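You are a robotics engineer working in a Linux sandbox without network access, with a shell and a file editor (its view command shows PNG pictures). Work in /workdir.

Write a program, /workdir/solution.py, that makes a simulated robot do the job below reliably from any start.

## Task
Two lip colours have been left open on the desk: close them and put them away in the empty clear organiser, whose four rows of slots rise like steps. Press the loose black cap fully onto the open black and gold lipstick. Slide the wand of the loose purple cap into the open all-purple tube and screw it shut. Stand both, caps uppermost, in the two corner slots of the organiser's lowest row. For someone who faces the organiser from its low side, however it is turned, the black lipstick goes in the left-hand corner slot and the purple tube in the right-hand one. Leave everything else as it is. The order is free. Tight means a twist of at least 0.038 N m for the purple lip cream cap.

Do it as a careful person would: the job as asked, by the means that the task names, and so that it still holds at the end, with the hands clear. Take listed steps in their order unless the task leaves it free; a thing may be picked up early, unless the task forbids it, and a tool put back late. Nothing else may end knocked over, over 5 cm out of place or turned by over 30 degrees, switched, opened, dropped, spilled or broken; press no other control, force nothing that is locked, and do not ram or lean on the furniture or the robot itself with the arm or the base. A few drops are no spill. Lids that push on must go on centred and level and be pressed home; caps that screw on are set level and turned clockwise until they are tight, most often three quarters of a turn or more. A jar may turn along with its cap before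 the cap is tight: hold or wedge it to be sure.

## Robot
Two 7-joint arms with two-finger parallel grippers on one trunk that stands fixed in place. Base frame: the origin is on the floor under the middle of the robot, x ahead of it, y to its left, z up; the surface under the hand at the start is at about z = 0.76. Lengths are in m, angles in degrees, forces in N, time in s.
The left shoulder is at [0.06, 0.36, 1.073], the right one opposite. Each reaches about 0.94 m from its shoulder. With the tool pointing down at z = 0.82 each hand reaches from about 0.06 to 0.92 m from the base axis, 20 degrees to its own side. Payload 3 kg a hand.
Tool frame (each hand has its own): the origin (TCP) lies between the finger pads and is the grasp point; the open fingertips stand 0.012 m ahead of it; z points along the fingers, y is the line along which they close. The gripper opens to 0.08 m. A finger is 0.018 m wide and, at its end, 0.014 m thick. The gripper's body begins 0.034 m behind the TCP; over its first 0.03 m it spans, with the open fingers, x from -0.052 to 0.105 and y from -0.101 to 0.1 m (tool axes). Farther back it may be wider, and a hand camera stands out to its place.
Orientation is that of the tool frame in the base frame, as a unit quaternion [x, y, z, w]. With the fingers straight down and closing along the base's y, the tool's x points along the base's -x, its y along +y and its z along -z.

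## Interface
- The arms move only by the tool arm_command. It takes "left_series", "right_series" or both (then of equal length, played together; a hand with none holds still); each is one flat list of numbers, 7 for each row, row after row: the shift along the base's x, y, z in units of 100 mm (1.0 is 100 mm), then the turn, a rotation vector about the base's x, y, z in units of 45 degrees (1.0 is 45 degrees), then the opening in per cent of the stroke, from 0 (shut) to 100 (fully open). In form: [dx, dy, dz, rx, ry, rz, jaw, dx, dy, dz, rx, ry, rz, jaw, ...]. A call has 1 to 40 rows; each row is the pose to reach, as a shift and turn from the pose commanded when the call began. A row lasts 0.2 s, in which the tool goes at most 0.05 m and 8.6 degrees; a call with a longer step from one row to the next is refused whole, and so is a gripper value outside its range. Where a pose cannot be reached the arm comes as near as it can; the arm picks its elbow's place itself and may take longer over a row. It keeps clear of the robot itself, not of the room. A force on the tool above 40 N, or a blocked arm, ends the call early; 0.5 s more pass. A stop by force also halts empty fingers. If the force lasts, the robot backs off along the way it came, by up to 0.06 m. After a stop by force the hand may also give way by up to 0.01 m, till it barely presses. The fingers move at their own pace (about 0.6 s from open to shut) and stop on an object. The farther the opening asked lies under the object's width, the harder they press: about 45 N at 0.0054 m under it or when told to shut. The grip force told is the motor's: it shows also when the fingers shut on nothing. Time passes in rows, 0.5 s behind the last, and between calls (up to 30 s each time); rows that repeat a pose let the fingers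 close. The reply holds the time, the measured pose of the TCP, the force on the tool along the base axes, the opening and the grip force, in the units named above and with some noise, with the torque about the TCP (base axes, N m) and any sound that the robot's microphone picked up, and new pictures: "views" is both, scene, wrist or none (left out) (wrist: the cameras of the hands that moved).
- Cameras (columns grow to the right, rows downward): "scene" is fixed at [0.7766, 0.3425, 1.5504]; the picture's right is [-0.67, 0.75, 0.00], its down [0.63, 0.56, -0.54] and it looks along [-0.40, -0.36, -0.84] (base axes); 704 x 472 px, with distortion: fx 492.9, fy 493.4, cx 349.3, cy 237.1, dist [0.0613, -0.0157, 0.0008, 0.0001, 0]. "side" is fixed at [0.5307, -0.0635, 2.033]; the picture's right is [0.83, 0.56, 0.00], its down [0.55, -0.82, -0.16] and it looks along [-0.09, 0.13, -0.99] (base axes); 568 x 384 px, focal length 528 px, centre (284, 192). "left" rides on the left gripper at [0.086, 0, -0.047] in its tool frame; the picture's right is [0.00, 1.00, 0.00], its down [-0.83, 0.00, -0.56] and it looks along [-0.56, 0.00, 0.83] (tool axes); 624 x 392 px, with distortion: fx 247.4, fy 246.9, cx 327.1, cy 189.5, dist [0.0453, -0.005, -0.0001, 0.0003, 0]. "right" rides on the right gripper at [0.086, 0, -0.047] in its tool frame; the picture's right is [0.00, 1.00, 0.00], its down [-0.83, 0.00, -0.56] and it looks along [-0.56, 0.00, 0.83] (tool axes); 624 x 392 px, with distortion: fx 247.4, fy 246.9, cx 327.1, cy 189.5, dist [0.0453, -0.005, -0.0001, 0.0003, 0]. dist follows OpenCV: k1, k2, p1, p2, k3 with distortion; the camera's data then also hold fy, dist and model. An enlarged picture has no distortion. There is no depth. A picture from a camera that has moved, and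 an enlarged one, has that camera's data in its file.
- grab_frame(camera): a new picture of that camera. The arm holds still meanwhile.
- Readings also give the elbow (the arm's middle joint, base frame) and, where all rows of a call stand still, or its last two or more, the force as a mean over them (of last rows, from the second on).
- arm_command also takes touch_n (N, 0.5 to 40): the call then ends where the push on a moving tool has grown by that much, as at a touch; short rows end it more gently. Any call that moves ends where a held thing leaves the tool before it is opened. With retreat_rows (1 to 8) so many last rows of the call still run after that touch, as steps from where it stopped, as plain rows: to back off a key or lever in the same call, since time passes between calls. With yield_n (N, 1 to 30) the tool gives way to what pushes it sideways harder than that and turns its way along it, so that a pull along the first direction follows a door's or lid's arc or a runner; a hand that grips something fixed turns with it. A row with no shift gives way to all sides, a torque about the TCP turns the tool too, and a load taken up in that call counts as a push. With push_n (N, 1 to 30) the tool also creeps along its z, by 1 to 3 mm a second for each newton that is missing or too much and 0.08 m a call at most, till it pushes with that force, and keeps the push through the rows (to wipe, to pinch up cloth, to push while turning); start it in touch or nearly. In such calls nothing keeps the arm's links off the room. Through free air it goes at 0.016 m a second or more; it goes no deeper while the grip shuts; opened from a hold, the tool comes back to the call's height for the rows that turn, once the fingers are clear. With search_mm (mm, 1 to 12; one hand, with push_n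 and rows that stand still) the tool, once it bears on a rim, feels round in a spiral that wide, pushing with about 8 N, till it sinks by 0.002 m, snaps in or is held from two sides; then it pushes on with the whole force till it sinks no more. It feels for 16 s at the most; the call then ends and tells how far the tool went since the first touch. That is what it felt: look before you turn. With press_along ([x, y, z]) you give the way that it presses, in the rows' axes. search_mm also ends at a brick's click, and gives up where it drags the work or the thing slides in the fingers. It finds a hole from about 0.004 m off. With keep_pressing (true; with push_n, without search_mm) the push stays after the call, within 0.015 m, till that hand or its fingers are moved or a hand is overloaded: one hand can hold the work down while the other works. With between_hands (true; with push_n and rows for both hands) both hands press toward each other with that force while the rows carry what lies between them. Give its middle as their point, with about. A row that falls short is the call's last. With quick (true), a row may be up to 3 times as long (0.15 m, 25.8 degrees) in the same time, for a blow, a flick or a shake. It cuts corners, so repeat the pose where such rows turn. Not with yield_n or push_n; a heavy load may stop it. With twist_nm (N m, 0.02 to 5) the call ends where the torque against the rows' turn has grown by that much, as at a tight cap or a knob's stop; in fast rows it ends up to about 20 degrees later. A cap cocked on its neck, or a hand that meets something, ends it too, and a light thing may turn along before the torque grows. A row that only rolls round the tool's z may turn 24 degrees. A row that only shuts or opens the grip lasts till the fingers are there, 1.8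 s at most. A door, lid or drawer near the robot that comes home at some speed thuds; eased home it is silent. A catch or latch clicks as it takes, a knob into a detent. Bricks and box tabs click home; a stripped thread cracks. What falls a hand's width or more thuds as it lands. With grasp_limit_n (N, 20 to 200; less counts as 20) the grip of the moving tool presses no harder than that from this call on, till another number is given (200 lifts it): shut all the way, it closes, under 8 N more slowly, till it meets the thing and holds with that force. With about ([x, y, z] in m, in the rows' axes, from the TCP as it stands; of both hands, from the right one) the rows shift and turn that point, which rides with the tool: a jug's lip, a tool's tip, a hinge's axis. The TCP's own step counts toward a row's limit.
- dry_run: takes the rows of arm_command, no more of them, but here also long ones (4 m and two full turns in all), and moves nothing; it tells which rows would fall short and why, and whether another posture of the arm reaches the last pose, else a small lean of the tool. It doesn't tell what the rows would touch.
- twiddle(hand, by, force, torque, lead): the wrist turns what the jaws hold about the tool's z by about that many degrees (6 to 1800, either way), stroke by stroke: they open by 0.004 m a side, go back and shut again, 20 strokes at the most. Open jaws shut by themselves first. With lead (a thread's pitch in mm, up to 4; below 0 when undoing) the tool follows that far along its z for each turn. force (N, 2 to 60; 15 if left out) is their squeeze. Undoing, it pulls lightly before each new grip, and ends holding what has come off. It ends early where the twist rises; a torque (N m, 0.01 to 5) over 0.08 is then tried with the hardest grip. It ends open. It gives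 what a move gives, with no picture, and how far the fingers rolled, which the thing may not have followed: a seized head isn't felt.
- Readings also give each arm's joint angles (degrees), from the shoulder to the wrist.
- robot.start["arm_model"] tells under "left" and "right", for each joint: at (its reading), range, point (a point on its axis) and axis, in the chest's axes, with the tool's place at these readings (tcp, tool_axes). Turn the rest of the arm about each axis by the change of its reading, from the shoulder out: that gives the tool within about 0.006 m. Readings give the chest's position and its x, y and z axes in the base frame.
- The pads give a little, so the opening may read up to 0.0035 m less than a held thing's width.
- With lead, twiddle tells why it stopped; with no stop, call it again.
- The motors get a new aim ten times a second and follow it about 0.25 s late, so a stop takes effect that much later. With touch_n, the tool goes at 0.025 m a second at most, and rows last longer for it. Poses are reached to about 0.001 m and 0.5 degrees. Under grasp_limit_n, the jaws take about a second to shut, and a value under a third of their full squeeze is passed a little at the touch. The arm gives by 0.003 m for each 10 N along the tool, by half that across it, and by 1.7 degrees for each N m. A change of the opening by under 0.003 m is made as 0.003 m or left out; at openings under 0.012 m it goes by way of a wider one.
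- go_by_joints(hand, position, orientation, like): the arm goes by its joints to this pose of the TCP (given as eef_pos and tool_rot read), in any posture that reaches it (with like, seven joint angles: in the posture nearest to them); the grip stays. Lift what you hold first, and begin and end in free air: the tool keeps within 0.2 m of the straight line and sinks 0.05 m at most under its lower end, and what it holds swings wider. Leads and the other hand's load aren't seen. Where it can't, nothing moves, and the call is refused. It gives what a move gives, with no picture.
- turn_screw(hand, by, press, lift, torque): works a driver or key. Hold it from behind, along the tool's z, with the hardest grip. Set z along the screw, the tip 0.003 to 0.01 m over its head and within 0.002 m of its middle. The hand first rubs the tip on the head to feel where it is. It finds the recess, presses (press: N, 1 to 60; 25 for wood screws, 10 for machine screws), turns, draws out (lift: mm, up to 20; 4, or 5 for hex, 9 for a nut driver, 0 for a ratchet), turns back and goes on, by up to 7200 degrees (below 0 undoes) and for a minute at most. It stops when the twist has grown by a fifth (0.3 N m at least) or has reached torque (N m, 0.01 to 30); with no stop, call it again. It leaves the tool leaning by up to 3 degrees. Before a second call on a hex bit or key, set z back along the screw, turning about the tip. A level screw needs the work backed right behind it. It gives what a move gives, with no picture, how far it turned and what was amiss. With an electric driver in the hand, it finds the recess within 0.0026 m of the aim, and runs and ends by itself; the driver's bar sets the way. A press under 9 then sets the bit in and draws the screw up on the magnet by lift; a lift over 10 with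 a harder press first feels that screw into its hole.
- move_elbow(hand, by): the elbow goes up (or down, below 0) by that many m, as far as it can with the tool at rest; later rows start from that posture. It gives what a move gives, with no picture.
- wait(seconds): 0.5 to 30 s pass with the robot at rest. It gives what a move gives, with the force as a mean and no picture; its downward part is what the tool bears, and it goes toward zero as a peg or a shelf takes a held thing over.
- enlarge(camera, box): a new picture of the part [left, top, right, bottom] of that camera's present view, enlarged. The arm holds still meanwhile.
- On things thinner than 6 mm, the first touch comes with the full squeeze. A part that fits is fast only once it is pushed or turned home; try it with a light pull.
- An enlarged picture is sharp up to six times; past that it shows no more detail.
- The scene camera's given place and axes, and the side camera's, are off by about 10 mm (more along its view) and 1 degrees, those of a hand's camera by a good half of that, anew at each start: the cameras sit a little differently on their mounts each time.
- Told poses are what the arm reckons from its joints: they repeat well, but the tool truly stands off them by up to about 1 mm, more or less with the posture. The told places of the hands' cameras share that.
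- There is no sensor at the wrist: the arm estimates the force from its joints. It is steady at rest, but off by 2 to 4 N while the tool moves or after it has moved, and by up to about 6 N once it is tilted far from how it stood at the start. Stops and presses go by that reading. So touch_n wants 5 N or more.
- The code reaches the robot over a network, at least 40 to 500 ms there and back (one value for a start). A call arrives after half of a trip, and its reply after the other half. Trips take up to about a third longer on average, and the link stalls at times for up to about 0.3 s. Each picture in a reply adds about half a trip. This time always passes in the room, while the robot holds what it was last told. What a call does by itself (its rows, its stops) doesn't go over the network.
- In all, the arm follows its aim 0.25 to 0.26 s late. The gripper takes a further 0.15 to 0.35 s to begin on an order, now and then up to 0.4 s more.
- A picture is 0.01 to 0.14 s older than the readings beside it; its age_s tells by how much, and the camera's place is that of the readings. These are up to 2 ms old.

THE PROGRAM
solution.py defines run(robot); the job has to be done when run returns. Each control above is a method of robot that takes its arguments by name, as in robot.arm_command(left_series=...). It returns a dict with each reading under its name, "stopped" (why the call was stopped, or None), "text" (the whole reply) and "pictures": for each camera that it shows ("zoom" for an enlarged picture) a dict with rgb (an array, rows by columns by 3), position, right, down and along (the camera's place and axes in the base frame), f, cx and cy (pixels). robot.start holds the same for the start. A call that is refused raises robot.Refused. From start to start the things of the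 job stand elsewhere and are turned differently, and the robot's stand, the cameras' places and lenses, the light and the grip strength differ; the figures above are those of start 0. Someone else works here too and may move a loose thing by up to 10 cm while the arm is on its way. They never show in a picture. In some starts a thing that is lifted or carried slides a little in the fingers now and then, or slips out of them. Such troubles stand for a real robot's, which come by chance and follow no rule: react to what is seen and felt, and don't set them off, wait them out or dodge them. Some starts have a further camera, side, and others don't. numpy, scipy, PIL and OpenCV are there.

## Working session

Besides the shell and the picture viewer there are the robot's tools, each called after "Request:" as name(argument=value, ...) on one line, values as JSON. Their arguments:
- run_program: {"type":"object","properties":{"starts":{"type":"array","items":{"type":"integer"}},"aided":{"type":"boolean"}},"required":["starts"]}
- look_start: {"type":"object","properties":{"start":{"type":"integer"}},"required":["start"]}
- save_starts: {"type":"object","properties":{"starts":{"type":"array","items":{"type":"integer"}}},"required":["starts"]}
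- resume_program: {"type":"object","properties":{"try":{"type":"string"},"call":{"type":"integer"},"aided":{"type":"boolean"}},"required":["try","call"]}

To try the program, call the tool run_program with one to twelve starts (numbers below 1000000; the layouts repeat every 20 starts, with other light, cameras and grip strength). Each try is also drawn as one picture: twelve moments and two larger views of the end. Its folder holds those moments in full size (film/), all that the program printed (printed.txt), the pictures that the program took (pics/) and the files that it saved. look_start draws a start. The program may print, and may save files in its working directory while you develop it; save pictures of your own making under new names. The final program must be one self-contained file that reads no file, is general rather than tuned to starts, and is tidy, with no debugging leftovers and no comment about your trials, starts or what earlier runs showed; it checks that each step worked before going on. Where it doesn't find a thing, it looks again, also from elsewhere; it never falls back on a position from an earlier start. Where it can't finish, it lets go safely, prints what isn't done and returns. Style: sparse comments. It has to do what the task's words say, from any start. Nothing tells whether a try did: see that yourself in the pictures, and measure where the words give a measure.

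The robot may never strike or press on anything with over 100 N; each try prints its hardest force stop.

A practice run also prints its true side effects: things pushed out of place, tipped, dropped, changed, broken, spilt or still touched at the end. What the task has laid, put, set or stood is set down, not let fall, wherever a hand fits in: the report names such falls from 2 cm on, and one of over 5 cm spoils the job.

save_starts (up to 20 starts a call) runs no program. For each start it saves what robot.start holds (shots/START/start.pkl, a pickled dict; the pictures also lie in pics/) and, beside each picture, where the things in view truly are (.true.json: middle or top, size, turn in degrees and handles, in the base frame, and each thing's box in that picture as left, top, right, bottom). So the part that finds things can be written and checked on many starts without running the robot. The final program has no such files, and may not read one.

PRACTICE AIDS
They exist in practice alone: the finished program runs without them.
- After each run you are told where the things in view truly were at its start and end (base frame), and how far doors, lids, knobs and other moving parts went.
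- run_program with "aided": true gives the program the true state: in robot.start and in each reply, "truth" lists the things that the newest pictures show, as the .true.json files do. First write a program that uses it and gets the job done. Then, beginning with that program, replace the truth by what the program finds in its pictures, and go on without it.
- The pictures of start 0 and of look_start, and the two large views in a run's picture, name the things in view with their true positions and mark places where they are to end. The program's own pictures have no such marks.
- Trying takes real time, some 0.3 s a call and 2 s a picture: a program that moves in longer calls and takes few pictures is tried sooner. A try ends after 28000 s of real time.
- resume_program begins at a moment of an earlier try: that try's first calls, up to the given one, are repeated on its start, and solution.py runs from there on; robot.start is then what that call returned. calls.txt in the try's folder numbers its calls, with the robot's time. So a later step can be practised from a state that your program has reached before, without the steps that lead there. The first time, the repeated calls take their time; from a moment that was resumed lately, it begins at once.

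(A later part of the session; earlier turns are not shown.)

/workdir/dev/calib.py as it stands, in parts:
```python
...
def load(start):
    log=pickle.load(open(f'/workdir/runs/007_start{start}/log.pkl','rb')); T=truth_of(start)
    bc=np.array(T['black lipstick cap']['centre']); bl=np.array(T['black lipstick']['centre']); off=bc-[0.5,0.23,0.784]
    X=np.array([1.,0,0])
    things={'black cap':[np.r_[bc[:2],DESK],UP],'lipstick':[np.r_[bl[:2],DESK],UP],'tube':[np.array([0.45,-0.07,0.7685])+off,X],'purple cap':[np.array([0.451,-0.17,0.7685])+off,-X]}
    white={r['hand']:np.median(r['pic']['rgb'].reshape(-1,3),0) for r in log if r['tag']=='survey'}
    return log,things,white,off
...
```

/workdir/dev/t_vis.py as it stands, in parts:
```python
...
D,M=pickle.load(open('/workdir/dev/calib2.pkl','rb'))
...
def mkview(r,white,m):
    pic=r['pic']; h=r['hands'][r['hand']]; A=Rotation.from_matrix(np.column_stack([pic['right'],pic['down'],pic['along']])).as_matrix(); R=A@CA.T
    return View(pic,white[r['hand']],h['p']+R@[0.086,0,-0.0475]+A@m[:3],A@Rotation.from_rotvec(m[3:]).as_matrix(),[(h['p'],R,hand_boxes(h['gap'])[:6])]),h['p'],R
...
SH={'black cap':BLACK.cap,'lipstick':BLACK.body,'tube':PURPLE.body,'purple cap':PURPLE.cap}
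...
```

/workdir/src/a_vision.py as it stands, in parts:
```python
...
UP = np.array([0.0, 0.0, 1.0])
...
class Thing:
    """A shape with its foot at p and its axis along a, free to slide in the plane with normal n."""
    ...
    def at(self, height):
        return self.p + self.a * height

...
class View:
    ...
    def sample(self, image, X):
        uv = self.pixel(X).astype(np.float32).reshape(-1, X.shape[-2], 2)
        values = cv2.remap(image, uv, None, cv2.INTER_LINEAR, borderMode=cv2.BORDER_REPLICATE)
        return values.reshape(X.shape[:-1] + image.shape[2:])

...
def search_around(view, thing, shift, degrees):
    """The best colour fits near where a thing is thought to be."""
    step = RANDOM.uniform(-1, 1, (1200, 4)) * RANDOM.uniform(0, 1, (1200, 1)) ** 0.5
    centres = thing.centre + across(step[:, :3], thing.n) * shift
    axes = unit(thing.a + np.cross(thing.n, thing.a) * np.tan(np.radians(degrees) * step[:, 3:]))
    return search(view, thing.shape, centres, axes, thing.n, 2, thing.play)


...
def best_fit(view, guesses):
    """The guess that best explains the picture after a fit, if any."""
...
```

```bash
cd /workdir && cat dev/motion0.py && cat dev/collect3.py && cat dev/t_vis.py
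```

```text
import numpy as np, cv2, pickle
from scipy.spatial.transform import Rotation

UP = np.array([0.0, 0.0, 1.0])
DESK = 0.76
CAM_AT = np.array([0.086, 0.0, -0.047])
CAM_AXES = np.array([[0.0, -0.8269, -0.5623], [1.0, 0.0, 0.0], [0.0, -0.5623, 0.8269]])

def unit(v):
    v = np.asarray(v, float)
    return v / np.linalg.norm(v, axis=-1, keepdims=True)

def turn(axis, degrees):
    return Rotation.from_rotvec(unit(axis) * degrees, degrees=True).as_matrix()

def rotvec(R):
    return Rotation.from_matrix(R).as_rotvec(degrees=True)

def frame(z, x):
    z = unit(z); x = unit(x - z * (z @ x))
    return np.column_stack([x, np.cross(z, x), z])

def tool_down(yaw=0.0, lean=0.0):
    return turn(UP, yaw) @ turn([0, 1, 0], lean) @ np.diag([-1.0, 1.0, -1.0])

def slanted(axis, out, slant=30.0):
    c, s = np.cos(np.radians(slant)), np.sin(np.radians(slant))
    return frame(axis * s - out * c, axis * c + out * s)

class Chain:
    def __init__(self, start, name):
        m = start['arm_model'][name]; chest = np.array(start['chest position'])
        self.q0, self.limits = np.array(m['at']), np.array(m['range'])
        self.points, self.axes = np.array(m['point']) + chest, unit(m['axis'])
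        self.p0 = np.array(m['tcp']) + chest
        self.R0 = Rotation.from_matrix(np.array(m['tool_axes']).T).as_matrix()
    def forward(self, q):
        turns = Rotation.from_rotvec(self.axes * (q - self.q0)[:, None], degrees=True).as_matrix()
        R, t, points, axes = np.eye(3), np.zeros(3), [], []
        for Q, point, axis in zip(turns, self.points, self.axes):
            points.append(R @ point + t); axes.append(R @ axis)
            t, R = t + R @ (point - Q @ point), R @ Q
        return R @ self.p0 + t, R @ self.R0, np.array(points), np.array(axes)
    def solve(self, p, R, like):
        q = np.array(like, float); low, high = self.limits.T
        for k in range(40):
            p1, R1, points, axes = self.forward(q)
            J = np.vstack([np.cross(axes, p1 - points).T, 0.3 * axes.T])
            e = np.r_[p - p1, 0.3 * np.radians(rotvec(R @ R1.T))]
            Ji = J.T @ np.linalg.inv(J @ J.T + 1e-4 * np.eye(6))
            ease = -0.3 * ((2 * q - low - high) / (high - low)) ** 5 * (k < 32)
            dq = Ji @ e + (np.eye(7) - Ji @ J) @ ease
            q = np.clip(q + np.degrees(dq) * min(1.0, 0.3 / (np.abs(dq).max() + 1e-9)), low, high)
        room = np.minimum(q - low, high - q).min()
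        return q, (room if np.linalg.norm(e) < 1e-3 else -1.0)

class Hand:
    def __init__(self, rig, name):
        self.rig, self.name, self.side = rig, name, 1 if name == 'left' else -1
        self.chain = Chain(rig.robot.start if "arm_model" in rig.robot.start else pickle.load(open("/workdir/shots/1/start.pkl","rb")), name)
        self.read(rig.robot.start); self.aim = (self.p, self.R); self.opening = 0.08
    def read(self, reply):
        n = self.name
        self.p = np.array(reply[n + '_eef_pos']); self.R = Rotation.from_quat(reply[n + '_tool_rot']).as_matrix()
        self.q = np.array(reply[n + '_joint angles']); self.gap = reply[n + '_finger_gap']
        self.force = np.array(reply[n + '_force']); self.squeeze = reply[n+'_grip_force']; self.torque=np.array(reply[n+'_ft_torque'])
    def move(self, p=None, R=None, speed=0.15, spin=40.0, hold=0, **options):
        p0, R0 = self.aim
        p = p0 if p is None else np.array(p, float); R = R0 if R is None else R
        shift, twist = p - p0, rotvec(R @ R0.T)
        n = int(np.ceil(max(np.linalg.norm(shift) / speed, np.linalg.norm(twist) / spin, 1e-6) / 0.2))
        steps = np.minimum(np.arange(1, n + hold + 1) / n, 1.0); done = 0.0
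        for k in range(0, len(steps), 40):
            part = steps[k:k + 40] - done
            rows = np.c_[np.outer(part, shift * 10), np.outer(part, twist / 45), np.full(len(part), self.opening / 0.0008)]
            reply = self.rig.call('arm_command', **{self.name + '_series': rows.ravel().tolist()}, **options)
            done += part[-1]
            if reply['stopped'] or 'push_n' in options or 'yield_n' in options:
                self.aim = (self.p, self.R)
                if reply['stopped']: return reply['stopped']
        if 'push_n' not in options and 'yield_n' not in options: self.aim = (p, R)
    def jaws(self, opening, **options):
        self.opening = opening; self.move(hold=1, **options)
    def posture(self, p, R):
        seeds = [[10, 20, 10, 120, 0, 80, j7] for j7 in (-160, -45, 70)]
        return max((self.chain.solve(p, R, s) for s in seeds), key=lambda r: r[1])
    def travel(self, p, R, again=True):
        q, room = self.posture(p, R)
        try:
            self.rig.call('go_by_joints', hand=self.name, position=[float(x) for x in p], orientation=Rotation.from_matrix(R).as_quat().tolist(), like=q.tolist())
        except self.rig.robot.Refused:
            print('refused',self.q,q.round(0))
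            if not again: raise
            self.travel([0.5,0.2*self.side,1.06],tool_down(0,20),False); self.travel(p,R,False)
        self.aim = (np.array(p,float), R)
    def shot(self, target, size, tag):
        C = self.p + self.R @ CAM_AT; A = self.R @ CAM_AXES
        if target is None: box = [0, 0, 624, 392]
        else:
            d = (np.array(target) - C) @ A; u, v = 327.1 + 247.4 * d[0] / d[2], 189.5 + 247.4 * d[1] / d[2]
            w = min(max(247.4 * size / d[2] / 2, 33) * 1.6, 312); h = w * 392 / 624
            u, v = np.clip(u, w, 624 - w), np.clip(v, h, 392 - h)
            box = [int(round(x)) for x in (u - w, v - h, u + w, v + h)]
        rep = self.rig.robot.enlarge(camera=self.name, box=box)
        self.rig.log.append(dict(tag=tag, hand=self.name, pic=rep['pictures']['zoom'], truth=rep.get('truth'), hands={h.name: dict(p=h.p, R=h.R, gap=h.gap, q=h.q) for h in self.rig.hands}))
        return rep

class Rig:
    def __init__(self, robot):
        self.robot = robot; self.log = []
        self.hands = [Hand(self, 'left'), Hand(self, 'right')]
    def call(self, what, **kw):
        rep = getattr(self.robot, what)(**kw); self.last = rep
        for h in self.hands: h.read(rep)
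        extra = [l for l in rep['text'].split('\n') if not l.startswith(('left_', 'right_', 'chest', 'time', 'left joints', 'right joints'))]
        if extra: print('   ', rep['time'], what, extra)
        return rep
    def save(self): pickle.dump(self.log, open('log.pkl', 'wb'))
import json, glob, os
def truth_of(start):
    T={}
    for f in glob.glob(f'/workdir/shots/{start%20}/pics/*.true.json'):
        for t in json.load(open(f))['things']: T.setdefault(t['name'],t)
    return T
def stage(side):
    el,az,roll=np.radians([40,-60,-45])
    a=np.array([np.cos(az)*np.cos(el),np.sin(az)*np.cos(el),np.sin(el)])
    up=unit(UP-a*a[2]); r=up*np.cos(roll)+np.cross(a,up)*np.sin(roll)
    m=np.array([1,side,1]); return np.array([0.48,0,0.94]),a*m,r*m
def st(h,tag): print(tag,h.name,h.p,'gap',h.gap,'F',h.force,'T',h.torque,'j7',h.q[6])
def say(rep,names=('purple lip cream','purple lip cream cap')):
    for t in rep.get('truth') or []:
        if t['name'] in names: print('      truth',{k:v for k,v in t.items() if k not in('box','size')})
def run(robot):
    rig=Rig(robot)
    try: body(rig,int(os.getcwd().split('start')[-1].split('_')[0]))
    finally: rig.save()
def body(rig,start):
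    L,R=rig.hands; T=truth_of(start)
    bc=np.array(T['black lipstick cap']['centre'])
    off=bc-[0.5,0.23,0.784]
    tube=np.array([0.487,-0.07,0.7685])+off; pc=np.array([0.457,-0.17,0.7685])+off
    P,a,r=stage(-1)
    for h in (L,R):
        h.travel([0.42,0.2*h.side,1.0],tool_down(0,45))
        for w in (0.02,0.06):
            h.jaws(w); h.move(hold=2); h.shot(h.p,0.06,'fingers')
        h.jaws(0.08)
    L.travel([0.45,0.33,1.02],tool_down())
    def pick(point,axis,centre,tag):
        Q=slanted(axis,UP); g=point+UP*0.0078
        R.travel(g-Q[:,2]*0.08+UP*0.08,Q); R.move(g-Q[:,2]*0.08,hold=1); say(R.shot(centre,0.11,tag))
        R.opening=0.036; R.move(g-Q[:,2]*0.03); R.move(g,speed=0.04,touch_n=8); R.jaws(0.0); st(R,'grip')
        R.move(g+UP*0.03,speed=0.08,hold=1); R.shot(R.p+axis*0.01,0.07,tag+' held')
        R.move(g+UP*0.15)
        R.travel(P+r*0.0078,slanted(a,r)); R.move(hold=1)
    X=np.array([1.,0,0])
    rim=pc+X*(-0.041+0.035)
    pick(rim-X*0.003,-X,pc,'pcap')
    top=P+a*0.032
    Q=frame(-a,-r)
    L.opening=0.036
    L.travel(top+a*0.09,Q); L.move(top+a*0.035,hold=1)
    L.shot(top-a*0.01,0.08,'handover taker'); R.shot(top+a*0.0,0.08,'handover giver')
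    L.move(top-a*0.003,speed=0.03,touch_n=8); 
    L.jaws(0.0); R.jaws(0.04); L.move(top+a*0.09); L.shot(L.p-a*0.04,0.08,'pcap axial')
    L.travel([0.45,0.33,1.02],tool_down()); L.move(hold=1); L.shot(L.p-UP*0.04,0.08,'pcap axial')
    R.jaws(0.08)
    pick(tube+X*(-0.037+0.022),X,tube,'tube')
    neck=P+a*0.052
    Q=frame(-a,-np.cross(a,r))
    L.travel(neck+a*0.14,Q); L.move(neck+a*(0.079+0.008),hold=1)
    say(L.shot(neck+a*0.015,0.11,'align taker')); R.shot(neck+a*0.015,0.12,'align giver')
    L.shot(neck,0.03,'align taker z'); R.shot(neck,0.03,'align giver z')
    st(L,'end'); st(R,'end')
import sys,pickle,time; sys.path.insert(0,'/workdir/dev')
from calib import load,montage
exec(open('/workdir/src/a_vision.py').read())
np.set_printoptions(precision=2,suppress=True,linewidth=160)
D,M=pickle.load(open('/workdir/dev/calib2.pkl','rb'))
CA=np.array([[0.0,-0.8269,-0.5623],[1,0,0],[0,-0.5623,0.8269]])
def hand_boxes(gap):
    half=gap*500
    finger=np.array([[(-9,0.5,-6),(9,14,12)],[(-10,8,-20),(10,22,-2)],[(-11,14,-34),(11,32,-14)]],float)+[0,half,0]
    body=[[(-30,-102,-100),(30,102,-34)],[(-52,-17,-87),(-28,17,-51)],[(-45,-45,-250),(45,45,-100)],[(30,-15,-70),(105,15,-36)]]
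    return np.concatenate([finger,np.sort(finger*[1,-1,1],1),body])/1000
def mkview(r,white,m):
    pic=r['pic']; h=r['hands'][r['hand']]; A=Rotation.from_matrix(np.column_stack([pic['right'],pic['down'],pic['along']])).as_matrix(); R=A@CA.T
    return View(pic,white[r['hand']],h['p']+R@[0.086,0,-0.0475]+A@m[:3],A@Rotation.from_rotvec(m[3:]).as_matrix(),[(h['p'],R,hand_boxes(h['gap'])[:6])]),h['p'],R
def draw(v,things,txt=''):
    im=np.clip(v.rgb[...,::-1]*130,0,255).astype(np.uint8).copy()
    for t in things:
        X,N,ok=visible(v,t,[t])
        for uv,o in zip(v.pixel(X),ok): cv2.circle(im,tuple(np.clip(uv*16,-1e6,1e6).astype(int).tolist()),16,(0,255,0) if o else (0,0,255),-1,cv2.LINE_AA,4)
    cv2.putText(im,txt,(4,18),0,0.6,(0,255,255),1); return im
SH={'black cap':BLACK.cap,'lipstick':BLACK.body,'tube':PURPLE.body,'purple cap':PURPLE.cap}
if __name__=='__main__':
  mode=sys.argv[1]; ims=[]
  for s in [1,2,4,6,15,18]:
    log,things,white,off=load(s)
    if mode=='pads':
        for hand in('left','right'):
            rs=[r for r in log if r['tag']=='fingers' and r['hand']==hand][:2]
            c,A=np.array([0.086,0,-0.0475]),CA; doubt=np.diag([0.006]*3+[0.008]*3)**2
            for k,r in enumerate(rs):
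                gap=r['hands'][hand]['gap']; v=View(r['pic'],white[hand],c,A,[]); v.doubt=doubt
                pads=Thing(pad_edges(gap),[0,0,0],[1,0,0]); pads.slack=lambda:np.eye(6)*1e-14
                if k==0:
                    X,N=pads.shape.outline(pads.p,pads.a,c); N*=np.sign(dot(N,X-np.c_[0*X[:,0],np.sign(X[:,1])*(gap/2+0.005),0*X[:,0]+0.003]))
                    st=np.arange(-0.02,0.0201,0.0015); sh=lattice(st,st,st[::2])
                    sc=(v.sample(v.grey.clip(0,0.8),X+N*0.0015-sh[:,None])-v.sample(v.grey.clip(0,0.8),X-N*0.0015-sh[:,None])).mean(1); v.centre=c+sh[sc.argmax()]
                doubt=fit([v],[pads],0.0015)[:6,:6]; c,A=v.centre,v.axes
            m=M[s,hand]; ct=np.array([0.086,0,-0.0475])+CA@m[:3]; At=CA@Rotation.from_rotvec(m[3:]).as_matrix()
            print(s,hand,(c-ct)@CA*1000,rotvec(At.T@A),round(pads.support,2),np.degrees(np.sqrt(np.diag(doubt))[3:]))
    if mode=='org':
        for r in log:
            if r['tag'] not in('org','survey'): continue
            v,_,_=mkview(r,white,M[s,r['hand']]); P=np.array([0.69,0.03,0.76])+off; t0=time.time()
            sp=organiser_spots(v,3)
            o=search_organiser(v,sp[0])
            print(s,r['tag'],[((x-P)[:2]*1000).round().tolist() for x in sp],(o.p-P)*1000,o.a,round(o.support,2),round(time.time()-t0,1))
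            if s==int(sys.argv[2]): ims.append(draw(v,[o])); ims.append(cv2.cvtColor((v.lines(v.pixel_size(P+UP*0.04))*255).astype(np.uint8),8))
    if mode=='wide':
        for r in log:
            if r['tag']!='survey': continue
            v,_,_=mkview(r,white,M[s,r['hand']]); al=[]
            for tag,sh in SH.items():
                t0=time.time(); f=sorted(search_desk(v,sh,2),key=lambda t:-t.colour); p,a=things[tag]
                print(s,r['hand'],tag,[('*' if length(t.p-p)<0.008 and t.a@a>0.9 else '')+'%.2f'%t.colour+'s'*int(t.stands) for t in f],round(time.time()-t0,1)); al+=f[:1]
            ims.append(draw(v,al))
    if mode=='near':
        for r in log:
            if r['tag'] not in SH: continue
            v,_,_=mkview(r,white,M[s,r['hand']]); p,a=things[r['tag']]; prod=BLACK if r['hand']=='left' else PURPLE; out=[]
            for sh in prod[4:]:
                f=search_desk(v,sh,2,p+a*0.02,0.035); t=best_fit(v,f)
                out.append([('*' if sh is SH[r['tag']] and length(t.p-p)<0.003 and t.a@a>0.9 else '')+'%.2f/%.2f'%(t.colour,t.support)+'s'*int(t.stands) for t in sorted(f,key=lambda t:-t.quality)[:2]])
            print(s,r['tag'],*[' '.join(o)+' |' for o in out])
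  if ims: montage(ims,4)
```

View /workdir/start0/pics/000_scene.png

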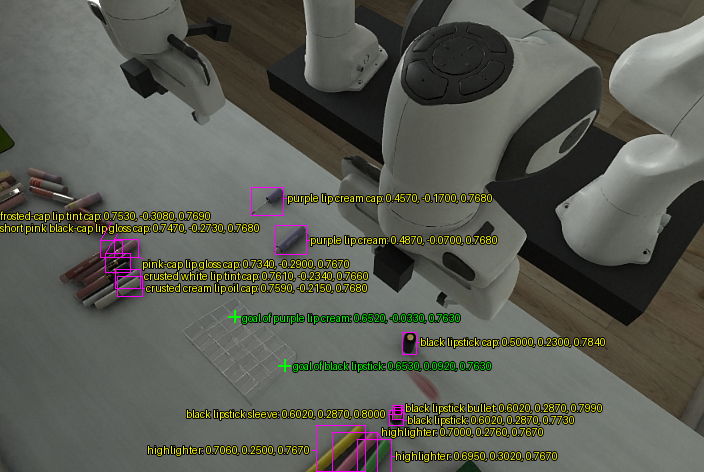

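```bash
cd /workdir && cat dev/calib.py | head -40; cat dev/showlog.py dev/mont.py dev/res1.py; python3 -c "
import json,pickle
print(json.dumps(json.load(open('shots/1/pics/000_scene.true.json')))[:3000])
s=pickle.load(open('shots/1/start.pkl','rb')); print(s.keys()); print(s['text']); print({k:(v if k!='rgb' else v.shape) for k,v in s['pictures']['left'].items()})
"; ls runs/012_start1; cat runs/012_start1/printed.txt | head -40
```

```text
import sys,pickle,json,glob; sys.path.insert(0,'/workdir/dev')
from vis0 import *
np.set_printoptions(precision=2,suppress=True,linewidth=160)
def truth_of(start):
    T={}
    for f in glob.glob(f'/workdir/shots/{start%20}/pics/*.true.json'):
        for t in json.load(open(f))['things']: T.setdefault(t['name'],t)
    return T
D=dict(bc_r=10,bc_L=48,bc_f=2.2,bc_f0=0.3,bc_disc=5,
 l_r=10,l_h=21,l_f0=1.0,l_f1=0.5,l_cr=8.5,l_ch=27,l_sr=7.7,l_sh=53,l_in=6.6,
 t_r=8.5,t_h=65.5,t_f0=1.0,t_f1=0.4,t_nr=4.5,t_nh=74,t_b=2.1,
 p_r=8.5,p_L=35,p_f=1.0,p_sr=1.1,p_dr=1.7,p_w=47)
def shapes(d):
    return {'black cap':Round([(0,d['bc_L'],d['bc_r'],d['bc_f0'],d['bc_f'])],[(d['bc_L'],d['bc_disc'])]),
    'lipstick':Round([(0,d['l_h'],d['l_r'],d['l_f0'],d['l_f1']),(d['l_h'],d['l_ch'],d['l_cr'],None,None),(d['l_ch'],d['l_sh'],d['l_sr'],None,0.3)],[(d['l_h'],d['l_cr'])]),
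    'tube':Round([(0,d['t_h'],d['t_r'],d['t_f0'],d['t_f1']),(d['t_h'],d['t_nh'],d['t_nr'],None,0.3)],[(d['t_nh'],d['t_b'])]),
    'purple cap':Round([(0,d['p_L'],d['p_r'],0.1,d['p_f']),(-35,0,d['p_sr'],None,None),(-44.5,-38,d['p_dr'],None,None),(-d['p_w'],-44.5,0.5,0.5,None)])}
def load(start):
    log=pickle.load(open(f'/workdir/runs/007_start{start}/log.pkl','rb')); T=truth_of(start)
    bc=np.array(T['black lipstick cap']['centre']); bl=np.array(T['black lipstick']['centre']); off=bc-[0.5,0.23,0.784]
    X=np.array([1.,0,0])
    things={'black cap':[np.r_[bc[:2],DESK],UP],'lipstick':[np.r_[bl[:2],DESK],UP],'tube':[np.array([0.45,-0.07,0.7685])+off,X],'purple cap':[np.array([0.451,-0.17,0.7685])+off,-X]}
    white={r['hand']:np.median(r['pic']['rgb'].reshape(-1,3),0) for r in log if r['tag']=='survey'}
    return log,things,white,off
def draw(v,X,ok=None,e=None,N=None,im=None):
    if im is None: im=np.clip(v.rgb[...,::-1]*130,0,255).astype(np.uint8).copy()
    for i,uv in enumerate(v.pixel(X)):
        if ok is not None and not ok[i]: continue
        cv2.circle(im,tuple(np.clip(uv*16,-1e6,1e6).astype(int).tolist()),20,(0,255,0),-1,cv2.LINE_AA,4)
        if e is not None: cv2.circle(im,tuple((v.pixel(X[i]+N[i]*e[i])*16).astype(int).tolist()),16,(0,0,255),-1,cv2.LINE_AA,4)
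    return im
def montage(ims,cols,sc=0.7,out='/workdir/pics/a.png'):
    M=np.zeros(((len(ims)+cols-1)//cols*392,cols*624,3),np.uint8)
    for k,im in enumerate(ims):
        y,x=divmod(k,cols); im=im[:392,:624]; M[y*392:y*392+im.shape[0],x*624:x*624+im.shape[1]]=im
    cv2.imwrite(out,cv2.resize(M,None,fx=sc,fy=sc,interpolation=cv2.INTER_AREA))
def coarse(v,S,p,a,tag):
    r,g,b=v.soft.transpose(2,0,1); 
    if tag in('black cap','lipstick'): m=((v.soft.max(2)<0.4)|((r-b)>0.25*r+0.02)).astype(np.float32)
    else: m=((b-g)>0.15*g+0.02).astype(np.float32)
import sys,pickle,cv2,numpy as np
log=pickle.load(open(sys.argv[1]+'/log.pkl','rb'))
a,b=int(sys.argv[2]),int(sys.argv[3]); cols=int(sys.argv[4]) if len(sys.argv)>4 else 3; sc=float(sys.argv[5]) if len(sys.argv)>5 else 0.75
rs=list(enumerate(log))[a:b]; M=np.zeros(((len(rs)+cols-1)//cols*392,cols*624,3),np.uint8)
for k,(i,r) in enumerate(rs):
    im=r['pic']['rgb'][:392,:624,::-1]; y,x=divmod(k,cols); M[y*392:y*392+im.shape[0],x*624:x*624+im.shape[1]]=im
    cv2.putText(M,f"{i} {r['hand']} {r['tag']}",(x*624+4,y*392+20),0,0.7,(0,255,255),1)
cv2.imwrite('/workdir/pics/a.png',cv2.resize(M,None,fx=sc,fy=sc,interpolation=cv2.INTER_AREA)); print(len(log))
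import sys, cv2, numpy as np
def mont(files, cols, out, scale=1.0):
    ims=[cv2.imread(f) for f in files]
    h=max(i.shape[0] for i in ims); w=max(i.shape[1] for i in ims)
    rows=(len(ims)+cols-1)//cols
    M=np.zeros((rows*h,cols*w,3),np.uint8)
    for k,i in enumerate(ims):
        r,c=divmod(k,cols); M[r*h:r*h+i.shape[0],c*w:c*w+i.shape[1]]=i
        cv2.putText(M,files[k][-34:],(c*w+4,r*h+14),0,0.45,(0,255,255),1)
    if scale!=1: M=cv2.resize(M,None,fx=scale,fy=scale,interpolation=cv2.INTER_AREA if scale<1 else cv2.INTER_CUBIC)
    cv2.imwrite(out,M)
if __name__=='__main__':
    mont(sys.argv[4:],int(sys.argv[2]),sys.argv[1],float(sys.argv[3]))
def run(robot):
    rig=Rig(robot)
    try: body(rig)
    finally: rig.save()
def body(rig):
    L,R=rig.hands; neck=R.p+R.R@[0.045,0,0.033]
    for tq in (0.02,0.03,0.038,0.05,0.065,0.08,0.08,0.1,0.13,0.17,0.22,0.3,0.45):
        rep=rig.call('twiddle',hand='left',by=60,force=20,torque=tq,lead=2)
        rep=R.shot(neck,0.04,'g')
        print(tq,[(t['yaw'],t['tilt']) for t in rep['truth'] if t['name'].startswith('purple lip cream')],L.q[6])
{"time_s": 0.0, "things": [{"name": "black lipstick", "centre": [0.548, 0.164, 0.773], "size": [0.02, 0.02, 0.027], "yaw": -66.0, "tilt": 0, "foot_top_z": [0.76, 0.787], "box": [417, 268, 430, 285]}, {"name": "front row first slot", "top": [0.603, 0.043, 0.763], "size": [0.023, 0.023], "yaw": -90.0}, {"name": "purple lip cream", "centre": [0.437, -0.12, 0.768], "size": [0.017, 0.017, 0.074], "yaw": -90.0, "tilt": 90, "foot_top_z": [0.757, 0.78], "box": [230, 344, 274, 377]}, {"name": "front row sixth slot", "top": [0.603, -0.082, 0.763], "size": [0.023, 0.023], "yaw": -90.0}, {"name": "highlighter", "centre": [0.644, 0.252, 0.767], "size": [0.015, 0.015, 0.113], "yaw": 92.0, "tilt":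 90, "foot_top_z": [0.757, 0.778], "box": [469, 254, 518, 282]}, {"name": "black lipstick sleeve", "centre": [0.548, 0.164, 0.8], "moves": "turns", "axis": [0.0, 0.0, 1.0], "pivot": [0.548, 0.164, 0.787], "now": -0.0, "shut_open": [0.0, 360.0], "box": [420, 255, 430, 272]}, {"name": "highlighter", "centre": [0.65, 0.226, 0.767], "size": [0.015, 0.015, 0.113], "yaw": 87.0, "tilt": 90, "foot_top_z": [0.757, 0.778], "box": [465, 263, 515, 294]}, {"name": "black lipstick bullet", "centre": [0.548, 0.164, 0.799], "moves": "slides", "axis": [0.0, 0.0, 1.0], "now": -0.0, "shut_open": [0.0, 0.011]}, {"name": "sponge", "centre": [0.57, 0.37, 0.773], "corners": [[0.611, 0.386, 0.783], [0.537, 0.399, 0.77], [0.529, 0.355, 0.77], [0.603, 0.342, 0.783]], "top_z": 0.786, "box": [468, 195, 519, 235]}, {"name": "green highlighter cap", "centre": [0.69, 0.253, 0.767], "size": [0.017, 0.015, 0.04], "yaw": 92.0, "tilt": 90, "foot_top_z": [0.756, 0.778], "box": [515, 274, 543, 292]}, {"name": "highlighter", "centre": [0.656, 0.2, 0.767], "size": [0.015, 0.015, 0.113], "yaw": 82.0, "tilt": 90, "foot_top_z": [0.757, 0.778], "box": [463, 271, 511, 306]}, {"name": "pink highlighter cap", "centre": [0.696, 0.223, 0.767], "size": [0.017, 0.015, 0.04], "yaw": 87.0, "tilt": 90, "foot_top_z": [0.756, 0.778], "box": [510, 286, 539, 306]}, {"name": "yellow highlighter cap", "centre": [0.701, 0.193, 0.767], "size": [0.017, 0.015, 0.04], "yaw": 82.0, "tilt": 90, "foot_top_z": [0.756, 0.778], "box": [506, 298, 534, 320]}, {"name": "small white dish", "centre": [0.73, 0.37, 0.775], "size": [0.085, 0.083, 0.03], "yaw": -90.0, "tilt": 0, "foot_top_z": [0.76, 0.79], "box": [556, 226, 611, 266]}, {"name": "black lipstick cap", "centre": [0.45, 0.18, 0.784], "size": [0.02, 0.02, 0.048], "yaw": -90.0, "tilt": 0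, "foot_top_z": [0.76, 0.808], "box": [373, 227, 386, 255]}, {"name": "white earphone case lid", "centre": [0.8, 0.175, 0.781], "handles": [[0.779, 0.165, 0.779]], "moves": "turns", "axis": [-0.42, 0.91, 0.0], "pivot": [0.821, 0.185, 0.773], "now": -0.0, "shut_open": [0.0, 115.0], "box": [564, 326, 602, 365]}]}
dict_keys(['stopped', 'text', 'time', 'left_eef_pos', 'left_tool_rot', 'left_force', 'left_ft_torque', 'left_finger_gap', 'left_grip_force', 'left_joint angles', 'left_elbow', 'right_eef_pos', 'right_tool_rot', 'right_force', 'right_ft_torque', 'right_finger_gap', 'right_grip_force', 'right_joint angles', 'right_elbow', 'chest position', 'chest axes', 'pictures', 'arm_model'])
time: 0.0
left_eef_pos: [0.6178, 0.2846, 1.031]
left_tool_rot: [0.001, 1.0, 0.0, 0.0]
left_force: [0.0, 0.0, 0.0]
left_ft_torque: [0.0, 0.0, 0.0]
left_finger_gap: 0.08
left_grip_force: 0.0
left_joint angles: [5.4, 4.9, 2.3, 118.6, -0.3, 56.5, 7.8]
left_elbow: [0.1679, 0.346, 1.381]
right_eef_pos: [0.531, -0.2316, 1.0672]
right_tool_rot: [0.0, 1.0, 0.0, 0.0]
right_force: [0.0, 0.0, 0.0]
right_ft_torque: [0.0, 0.0, 0.0]
right_finger_gap: 0.08
right_grip_force: 0.1
right_joint angles: [9.6, -9.8, 5.4, 130.4, 1.1, 59.5, 14.4]
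right_elbow: [0.0848, -0.3478, 1.398]
chest position: [0.0, 0.0001, 1.0731]
chest axes: [[1.0, 0.0, 0.0], [0.0, 1.0, 0.0], [0.0, 0.0, 1.0]]
{'position': array([0.531 , 0.2843, 1.0791]), 'right': array([1.e-03, 1.e+00, 1.e-04]), 'down': array([ 8.271e-01, -8.000e-04,  5.621e-01]), 'along': array([ 5.621e-01, -4.000e-04, -8.271e-01]), 'f': 247.4, 'cx': 327.1, 'cy': 189.5, 'fy': 246.9, 'dist': array([ 0.0453, -0.005 , -0.0001,  0.0003,  0.    ]), 'model': 'radial', 'age_s': 0.034, 'rgb': (392, 624, 3)}
calls.txt
film
film.png
log.pkl
pics
printed.txt
solution.py
    169.0 twiddle ['fingers rolled: 20.0', 'strokes: 2', 'stopped: the twist at the wrist rose to the torque asked for']
0.02 [(-33.0, 50), (-91.0, 50)] -13.0
    180.5 twiddle ['fingers rolled: 2.0', 'strokes: 2', 'stopped: the twist at the wrist rose to the torque asked for']
0.03 [(-33.0, 50), (-101.0, 50)] -18.9
    192.8 twiddle ['fingers rolled: 2.0', 'strokes: 2', 'stopped: the twist at the wrist rose to the torque asked for']
0.038 [(-34.0, 50), (-112.0, 50)] -24.8
    204.2 twiddle ['fingers rolled: 2.0', 'strokes: 2', 'stopped: the twist at the wrist rose to the torque asked for']
0.05 [(-34.0, 50), (-119.0, 50)] -27.5
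    215.9 twiddle ['fingers rolled: 2.0', 'strokes: 2', 'stopped: the twist at the wrist rose to the torque asked for']
0.065 [(-34.0, 50), (-122.0, 50)] -28.4
    227.3 twiddle ['fingers rolled: 2.0', 'strokes: 2', 'stopped: the twist at the wrist rose to the torque asked for']
0.08 [(-34.0, 49), (-126.0, 49)] -33.9
    239.0 twiddle ['fingers rolled: 2.0', 'strokes: 2', 'stopped: the twist at the wrist rose to the torque asked for']
0.08 [(-34.0, 49), (-126.0, 49)] -40.8
    250.4 twiddle ['fingers rolled: 2.0', 'strokes: 2', 'stopped: the twist at the wrist rose to the torque asked for']
0.1 [(-34.0, 49), (-124.0, 49)] -48.6
    262.5 twiddle ['fingers rolled: 2.0', 'strokes: 2', 'stopped: the twist at the wrist rose to the torque asked for']
0.13 [(-34.0, 49), (-124.0, 49)] -58.3
    274.6 twiddle ['fingers rolled: 11.0', 'strokes: 2', 'stopped: the twist at the wrist rose to the torque asked for']
0.17 [(-34.0, 49), (-125.0, 50)] -79.1
    282.8 twiddle ['fingers rolled: 60.0', 'strokes: 1']
0.22 [(-35.0, 50), (-128.0, 50)] -138.3
    298.1 twiddle ['fingers rolled: 60.0', 'strokes: 2']
0.3 [(-34.0, 51), (-128.0, 51)] -137.2
    312.6 twiddle ['fingers rolled: 60.0', 'strokes: 2']
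0.45 [(-34.0, 51), (-128.0, 51)] -136.2
```

```bash
cd /workdir && python3 dev/showlog.py runs/009_start1 0 30 4 0.6 && cp pics/a.png pics/b.png && python3 dev/showlog.py runs/007_start1 0 30 5 0.5
```

```text
16
34
```

View /workdir/pics/b.png

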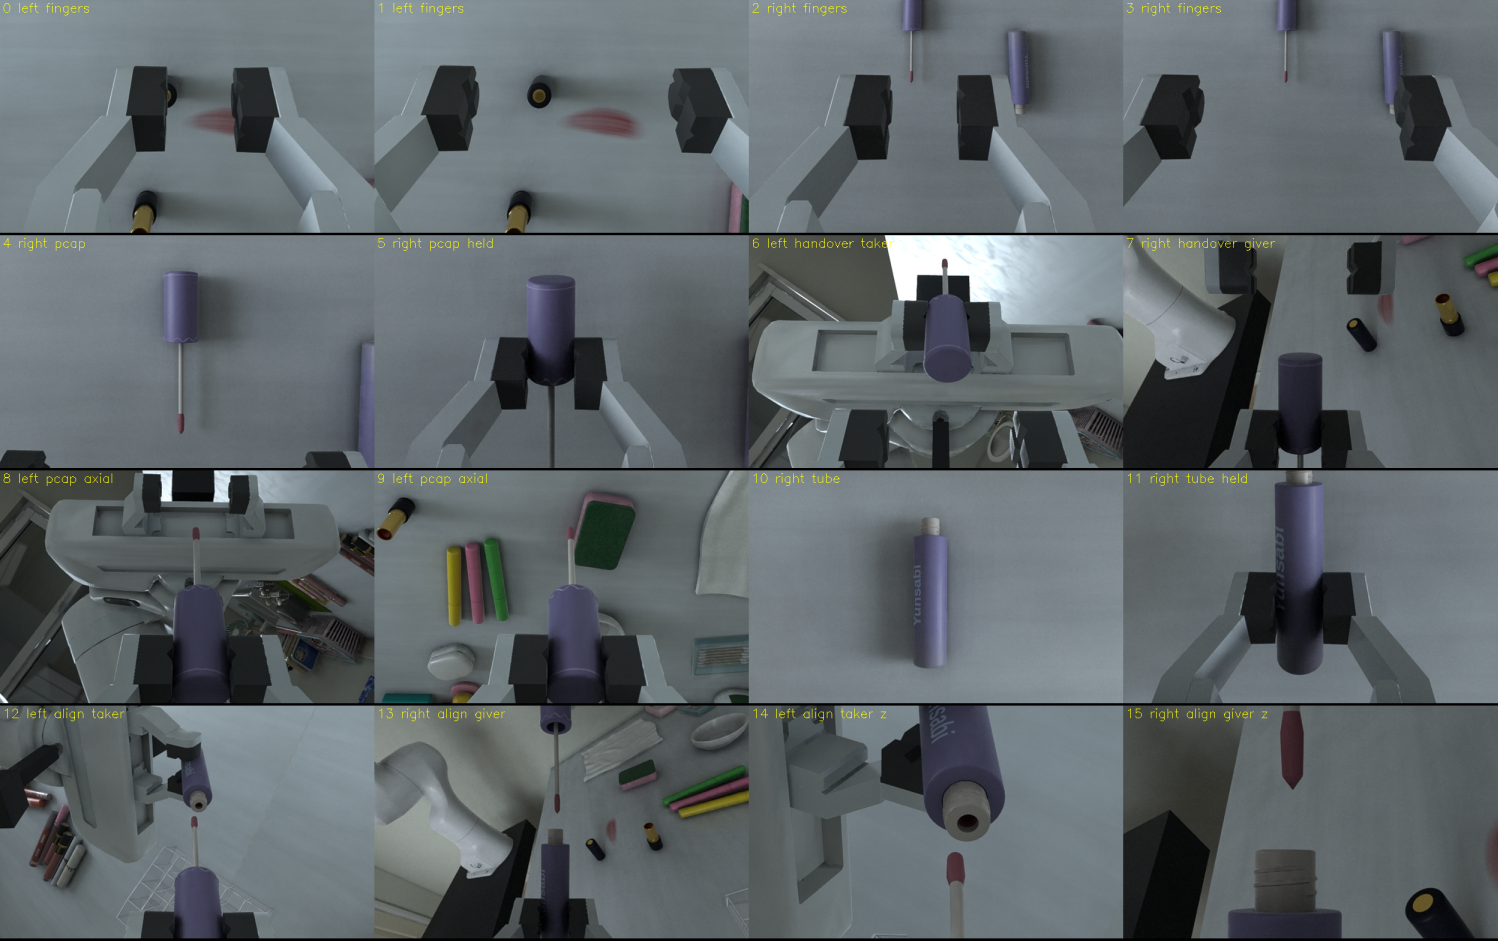

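View /workdir/pics/a.png

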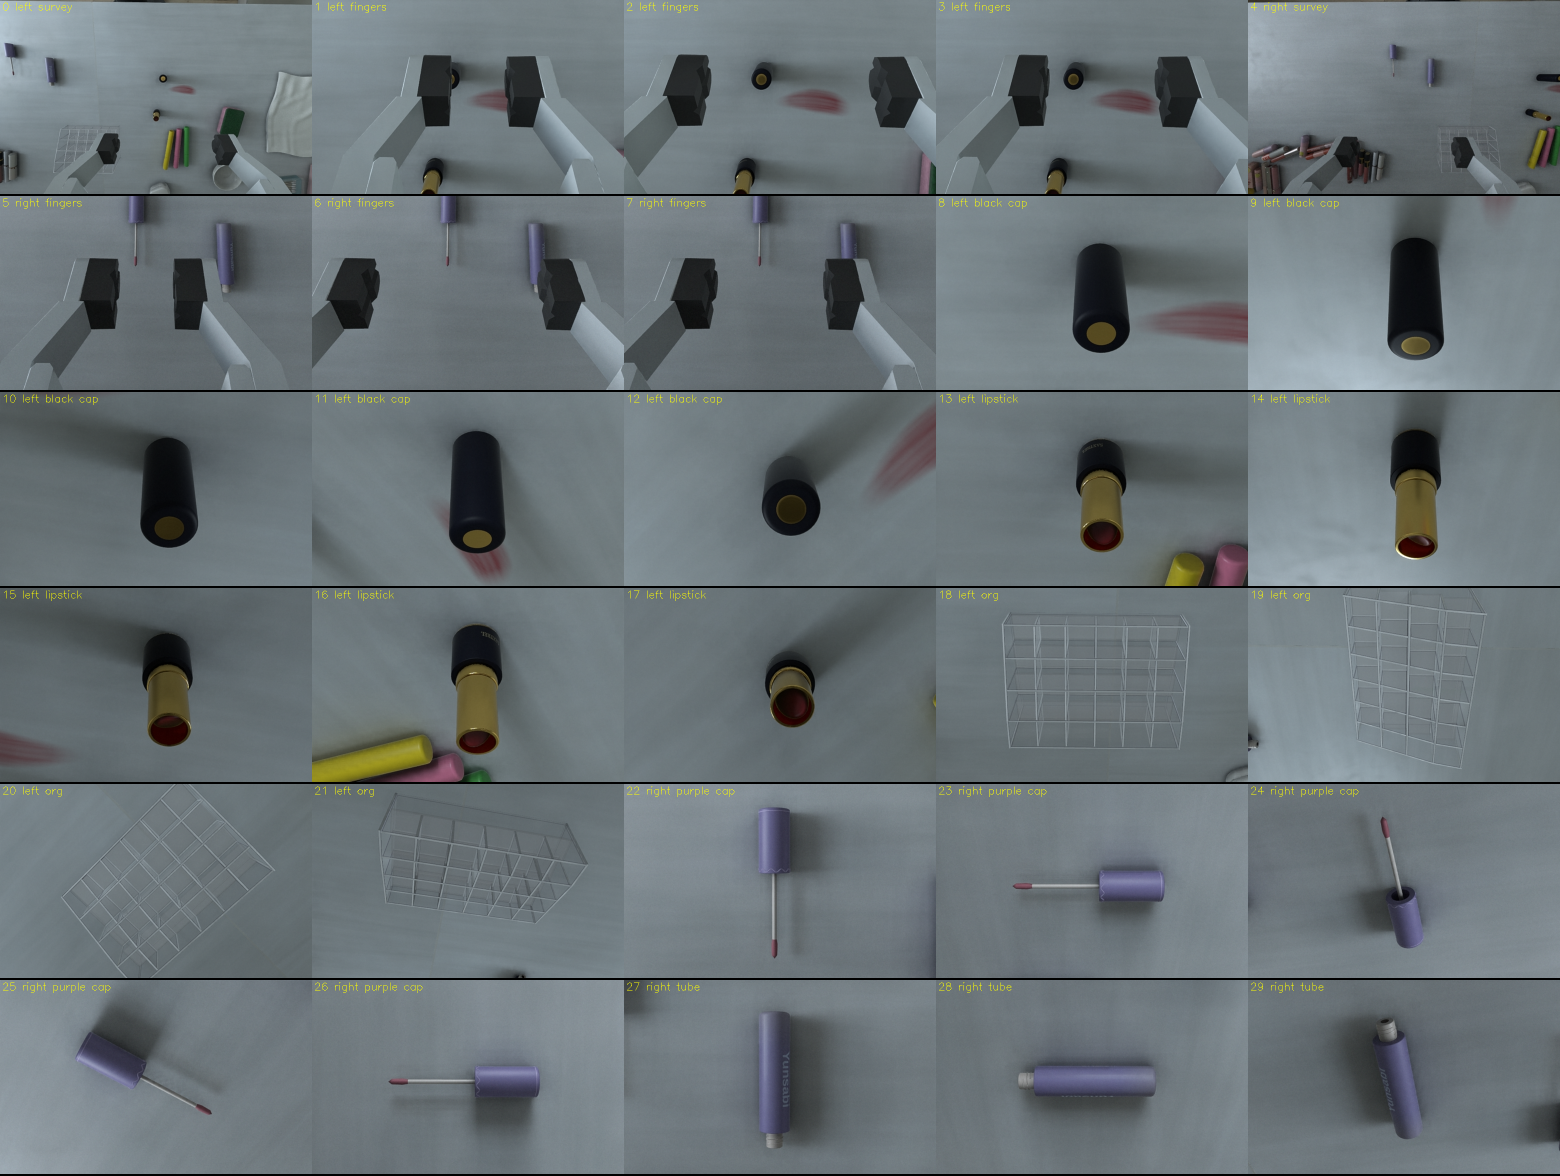

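```bash
cd /workdir && cat > dev/t_col.py <<'EOF'
import sys; sys.path.insert(0,'/workdir/dev')
from t_vis import *
for s in [1,2,4,6,15,18]:
    log,things,white,off=load(s)
    for r in log:
        if r['tag'] not in('tube','purple cap'): continue
        v,_,_=mkview(r,white,M[s,r['hand']]); p,a=things[r['tag']]
        t=best_fit(v,search_around(v,Thing(SH[r['tag']],p,a),0.004,4))
        rr,g,b=v.rgb.transpose(2,0,1); red,blue=((c-g)*100/(rr+g+b+0.3) for c in (rr,b))
        if r['tag']=='tube':
            X=np.array([t.at(0.069)+np.cross(UP,t.a)*d for d in(-0.009,-0.006,-0.003,0,0.003,0.006,0.009)])
        else: X=np.array([t.at(-0.02)+np.cross(UP,t.a)*d for d in(-0.003,0,0.003)]+[t.at(-0.041)+np.cross(UP,t.a)*d for d in(-0.003,0,0.003)])
        print(s,r['tag'][:4],v.sample(red,X).round(0),v.sample(blue,X).round(0),v.sample(v.grey,X).round(1))
EOF
python3 dev/t_col.py | awk 'NR%2==1' | head -32; python3 - <<'EOF'
import pickle,numpy as np
from scipy.spatial.transform import Rotation
np.set_printoptions(precision=4,suppress=True,linewidth=160)
for s in range(0,20,3):
    d=pickle.load(open(f'/workdir/shots/{s}/start.pkl','rb'))
    for h in('left',):
        pic=d['pictures'][h]; R=Rotation.from_quat(d[h+'_tool_rot']).as_matrix()
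        print(s,(pic['position']-d[h+'_eef_pos'])@R,pic['along']@R,pic['f'],pic['cx'],pic['cy'],pic['dist'][:2],pic['rgb'].shape)
EOF
```

```text
1 purp [ 0.  1. -0. -0. 16.  0.] [ 0. -1.  0.  0.  3.  0.] [1.  1.2 1.1 1.1 0.7 1.1]
1 purp [ 0.  2.  0.  0. 16.  1.] [ 1. -1.  0.  0.  3.  0.] [1.  1.2 1.  1.  0.7 0.9]
1 purp [-0.  2. -0.  0. 16.  0.] [ 0. -1.  0.  0.  3.  0.] [1.  1.2 1.1 1.  0.7 1. ]
1 tube [0. 1. 2. 2. 2. 1. 1.] [ 0.  0. -1. -1. -1. -1. -0.] [0.8 0.8 1.2 1.3 0.9 0.6 0.7]
1 tube [ 0.  0.  2.  2.  2. -0. -0.] [ 0.  0. -1. -2. -2.  0. -0.] [0.9 0.9 0.9 0.5 0.4 0.7 0.7]
2 purp [-0.  1. -0. -0. 16. -0.] [-0. -2. -0. -0.  3. -0.] [1.  1.1 1.  1.  0.6 1. ]
2 purp [-0.  1. -0.  0. 16.  0.] [-0. -1. -0. -0.  2. -0.] [1.  1.1 1.  1.  0.7 1. ]
2 purp [-0.  1.  0. -0. 16.  0.] [-0. -1.  0. -0.  3. -0.] [1.  1.1 1.  1.  0.7 1. ]
2 tube [ 0.  1.  2.  2.  2. -0.  0.] [-0. -1. -1. -1. -1. -1. -1.] [0.8 0.8 1.3 1.2 0.9 0.6 0.6]
2 tube [0. 0. 2. 2. 2. 0. 0.] [ 0. -0. -1. -2. -2. -0. -0.] [0.9 0.9 1.  0.6 0.4 0.8 0.7]
4 purp [ 0.  2.  0.  0. 16.  0.] [ 0. -1. -0. -0.  3. -0.] [1.  1.2 1.  1.  0.7 1. ]
4 purp [ 0.  2.  0.  0. 16.  0.] [-0. -1. -0. -0.  2. -0.] [0.9 1.2 0.9 1.  0.7 0.9]
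4 purp [ 0.  2.  0.  0. 15.  0.] [-0. -1. -0.  0.  2.  0.] [0.9 1.  0.9 0.9 0.6 0.9]
4 tube [1. 1. 3. 2. 2. 0. 0.] [-0. -0. -1. -1. -1. -1. -0.] [0.7 0.7 1.  1.1 0.9 0.8 0.9]
4 tube [0. 0. 2. 2. 2. 1. 0.] [ 0.  0. -1. -1. -1. -0. -0.] [1.  1.  1.  0.8 0.7 0.8 0.8]
6 purp [ 0.  2.  0.  0. 16.  0.] [-0. -1. -0. -0.  2. -0.] [1.  1.1 1.  1.  0.6 1. ]
6 purp [-0.  2.  0.  0. 16.  0.] [-0. -1.  0. -0.  3. -0.] [1.  1.2 1.  1.  0.7 1. ]
6 purp [ 0.  2.  0.  0. 16.  0.] [-0. -1. -0. -0.  3. -0.] [1.  1.2 1.  1.  0.7 1. ]
6 tube [1. 1. 2. 2. 2. 1. 1.] [-0. -0. -1. -1. -1. -1. -1.] [0.8 0.8 1.2 1.2 0.8 0.6 0.6]
6 tube [ 0.  0.  2.  2.  2. -0.  0.] [-0.  0. -1. -2. -2. -0. -1.] [1.  1.  1.1 0.6 0.4 0.8 0.8]
15 purp [ 0.  1. -0. -0. 15. -0.] [ 0. -1.  1.  0.  3.  0.] [0.9 1.  0.9 0.9 0.6 0.9]
15 purp [-0.  2. -0. -0. 16.  0.] [ 1. -1.  1.  0.  3.  0.] [0.8 1.  0.8 0.9 0.6 0.9]
15 purp [-0.  1.  0. -0. 15.  0.] [ 1. -0.  0.  0.  3. -0.] [1.  1.1 1.  1.  0.7 1.1]
15 tube [-0.  0.  2.  2.  2.  0.  0.] [ 0.  1. -1. -1. -1. -1. -0.] [0.6 0.5 0.8 0.9 0.8 0.7 0.7]
15 tube [-0. -0.  2.  2.  2. -0. -0.] [ 0.  0. -1. -1. -1. -0.  0.] [0.9 0.9 0.9 0.7 0.6 0.7 0.7]
18 purp [-0.  2.  0.  0. 16.  0.] [-0. -1.  0. -0.  3. -0.] [1.  1.1 1.  1.  0.7 1. ]
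18 purp [ 0.  2. -0. -0. 16.  1.] [ 0. -1. -0. -0.  3. -0.] [0.9 1.1 0.9 0.9 0.7 0.9]
18 purp [ 0.  1.  0.  0. 16.  0.] [-0. -1.  0.  0.  3.  0.] [1.  1.1 1.  1.  0.7 1. ]
18 tube [0. 1. 2. 2. 2. 0. 0.] [-0. -1. -1. -1. -1. -1. -0.] [0.7 0.6 1.1 1.  0.8 0.6 0.6]
18 tube [0. 0. 2. 2. 1. 0. 0.] [-0. -0. -1. -2. -1. -0. -0.] [0.9 0.9 1.  0.6 0.5 0.7 0.7]
0 [ 0.0871  0.0004 -0.048 ] [-0.5637  0.      0.826 ] 247.4 327.1 189.5 [ 0.0453 -0.005 ] (392, 624, 3)
3 [ 0.0853  0.001  -0.0482] [-0.5636  0.0002  0.8261] 247.4 327.1 189.5 [ 0.0453 -0.005 ] (392, 624, 3)
6 [ 0.0854  0.0008 -0.0478] [-0.5619 -0.0007  0.8272] 247.4 327.1 189.5 [ 0.0453 -0.005 ] (392, 624, 3)
9 [ 0.0868  0.0005 -0.0483] [-0.5605 -0.0014  0.828 ] 247.4 327.1 189.5 [ 0.0453 -0.005 ] (392, 624, 3)
12 [ 0.0866  0.0002 -0.0481] [-0.5619  0.0004  0.8271] 247.4 327.1 189.5 [ 0.0453 -0.005 ] (392, 624, 3)
15 [ 0.0849 -0.0005 -0.048 ] [-0.5628  0.0009  0.8266] 247.4 327.1 189.5 [ 0.0453 -0.005 ] (392, 624, 3)
18 [ 0.0861 -0.0004 -0.0486] [-0.5615  0.0001  0.8275] 247.4 327.1 189.5 [ 0.0453 -0.005 ] (392, 624, 3)
```

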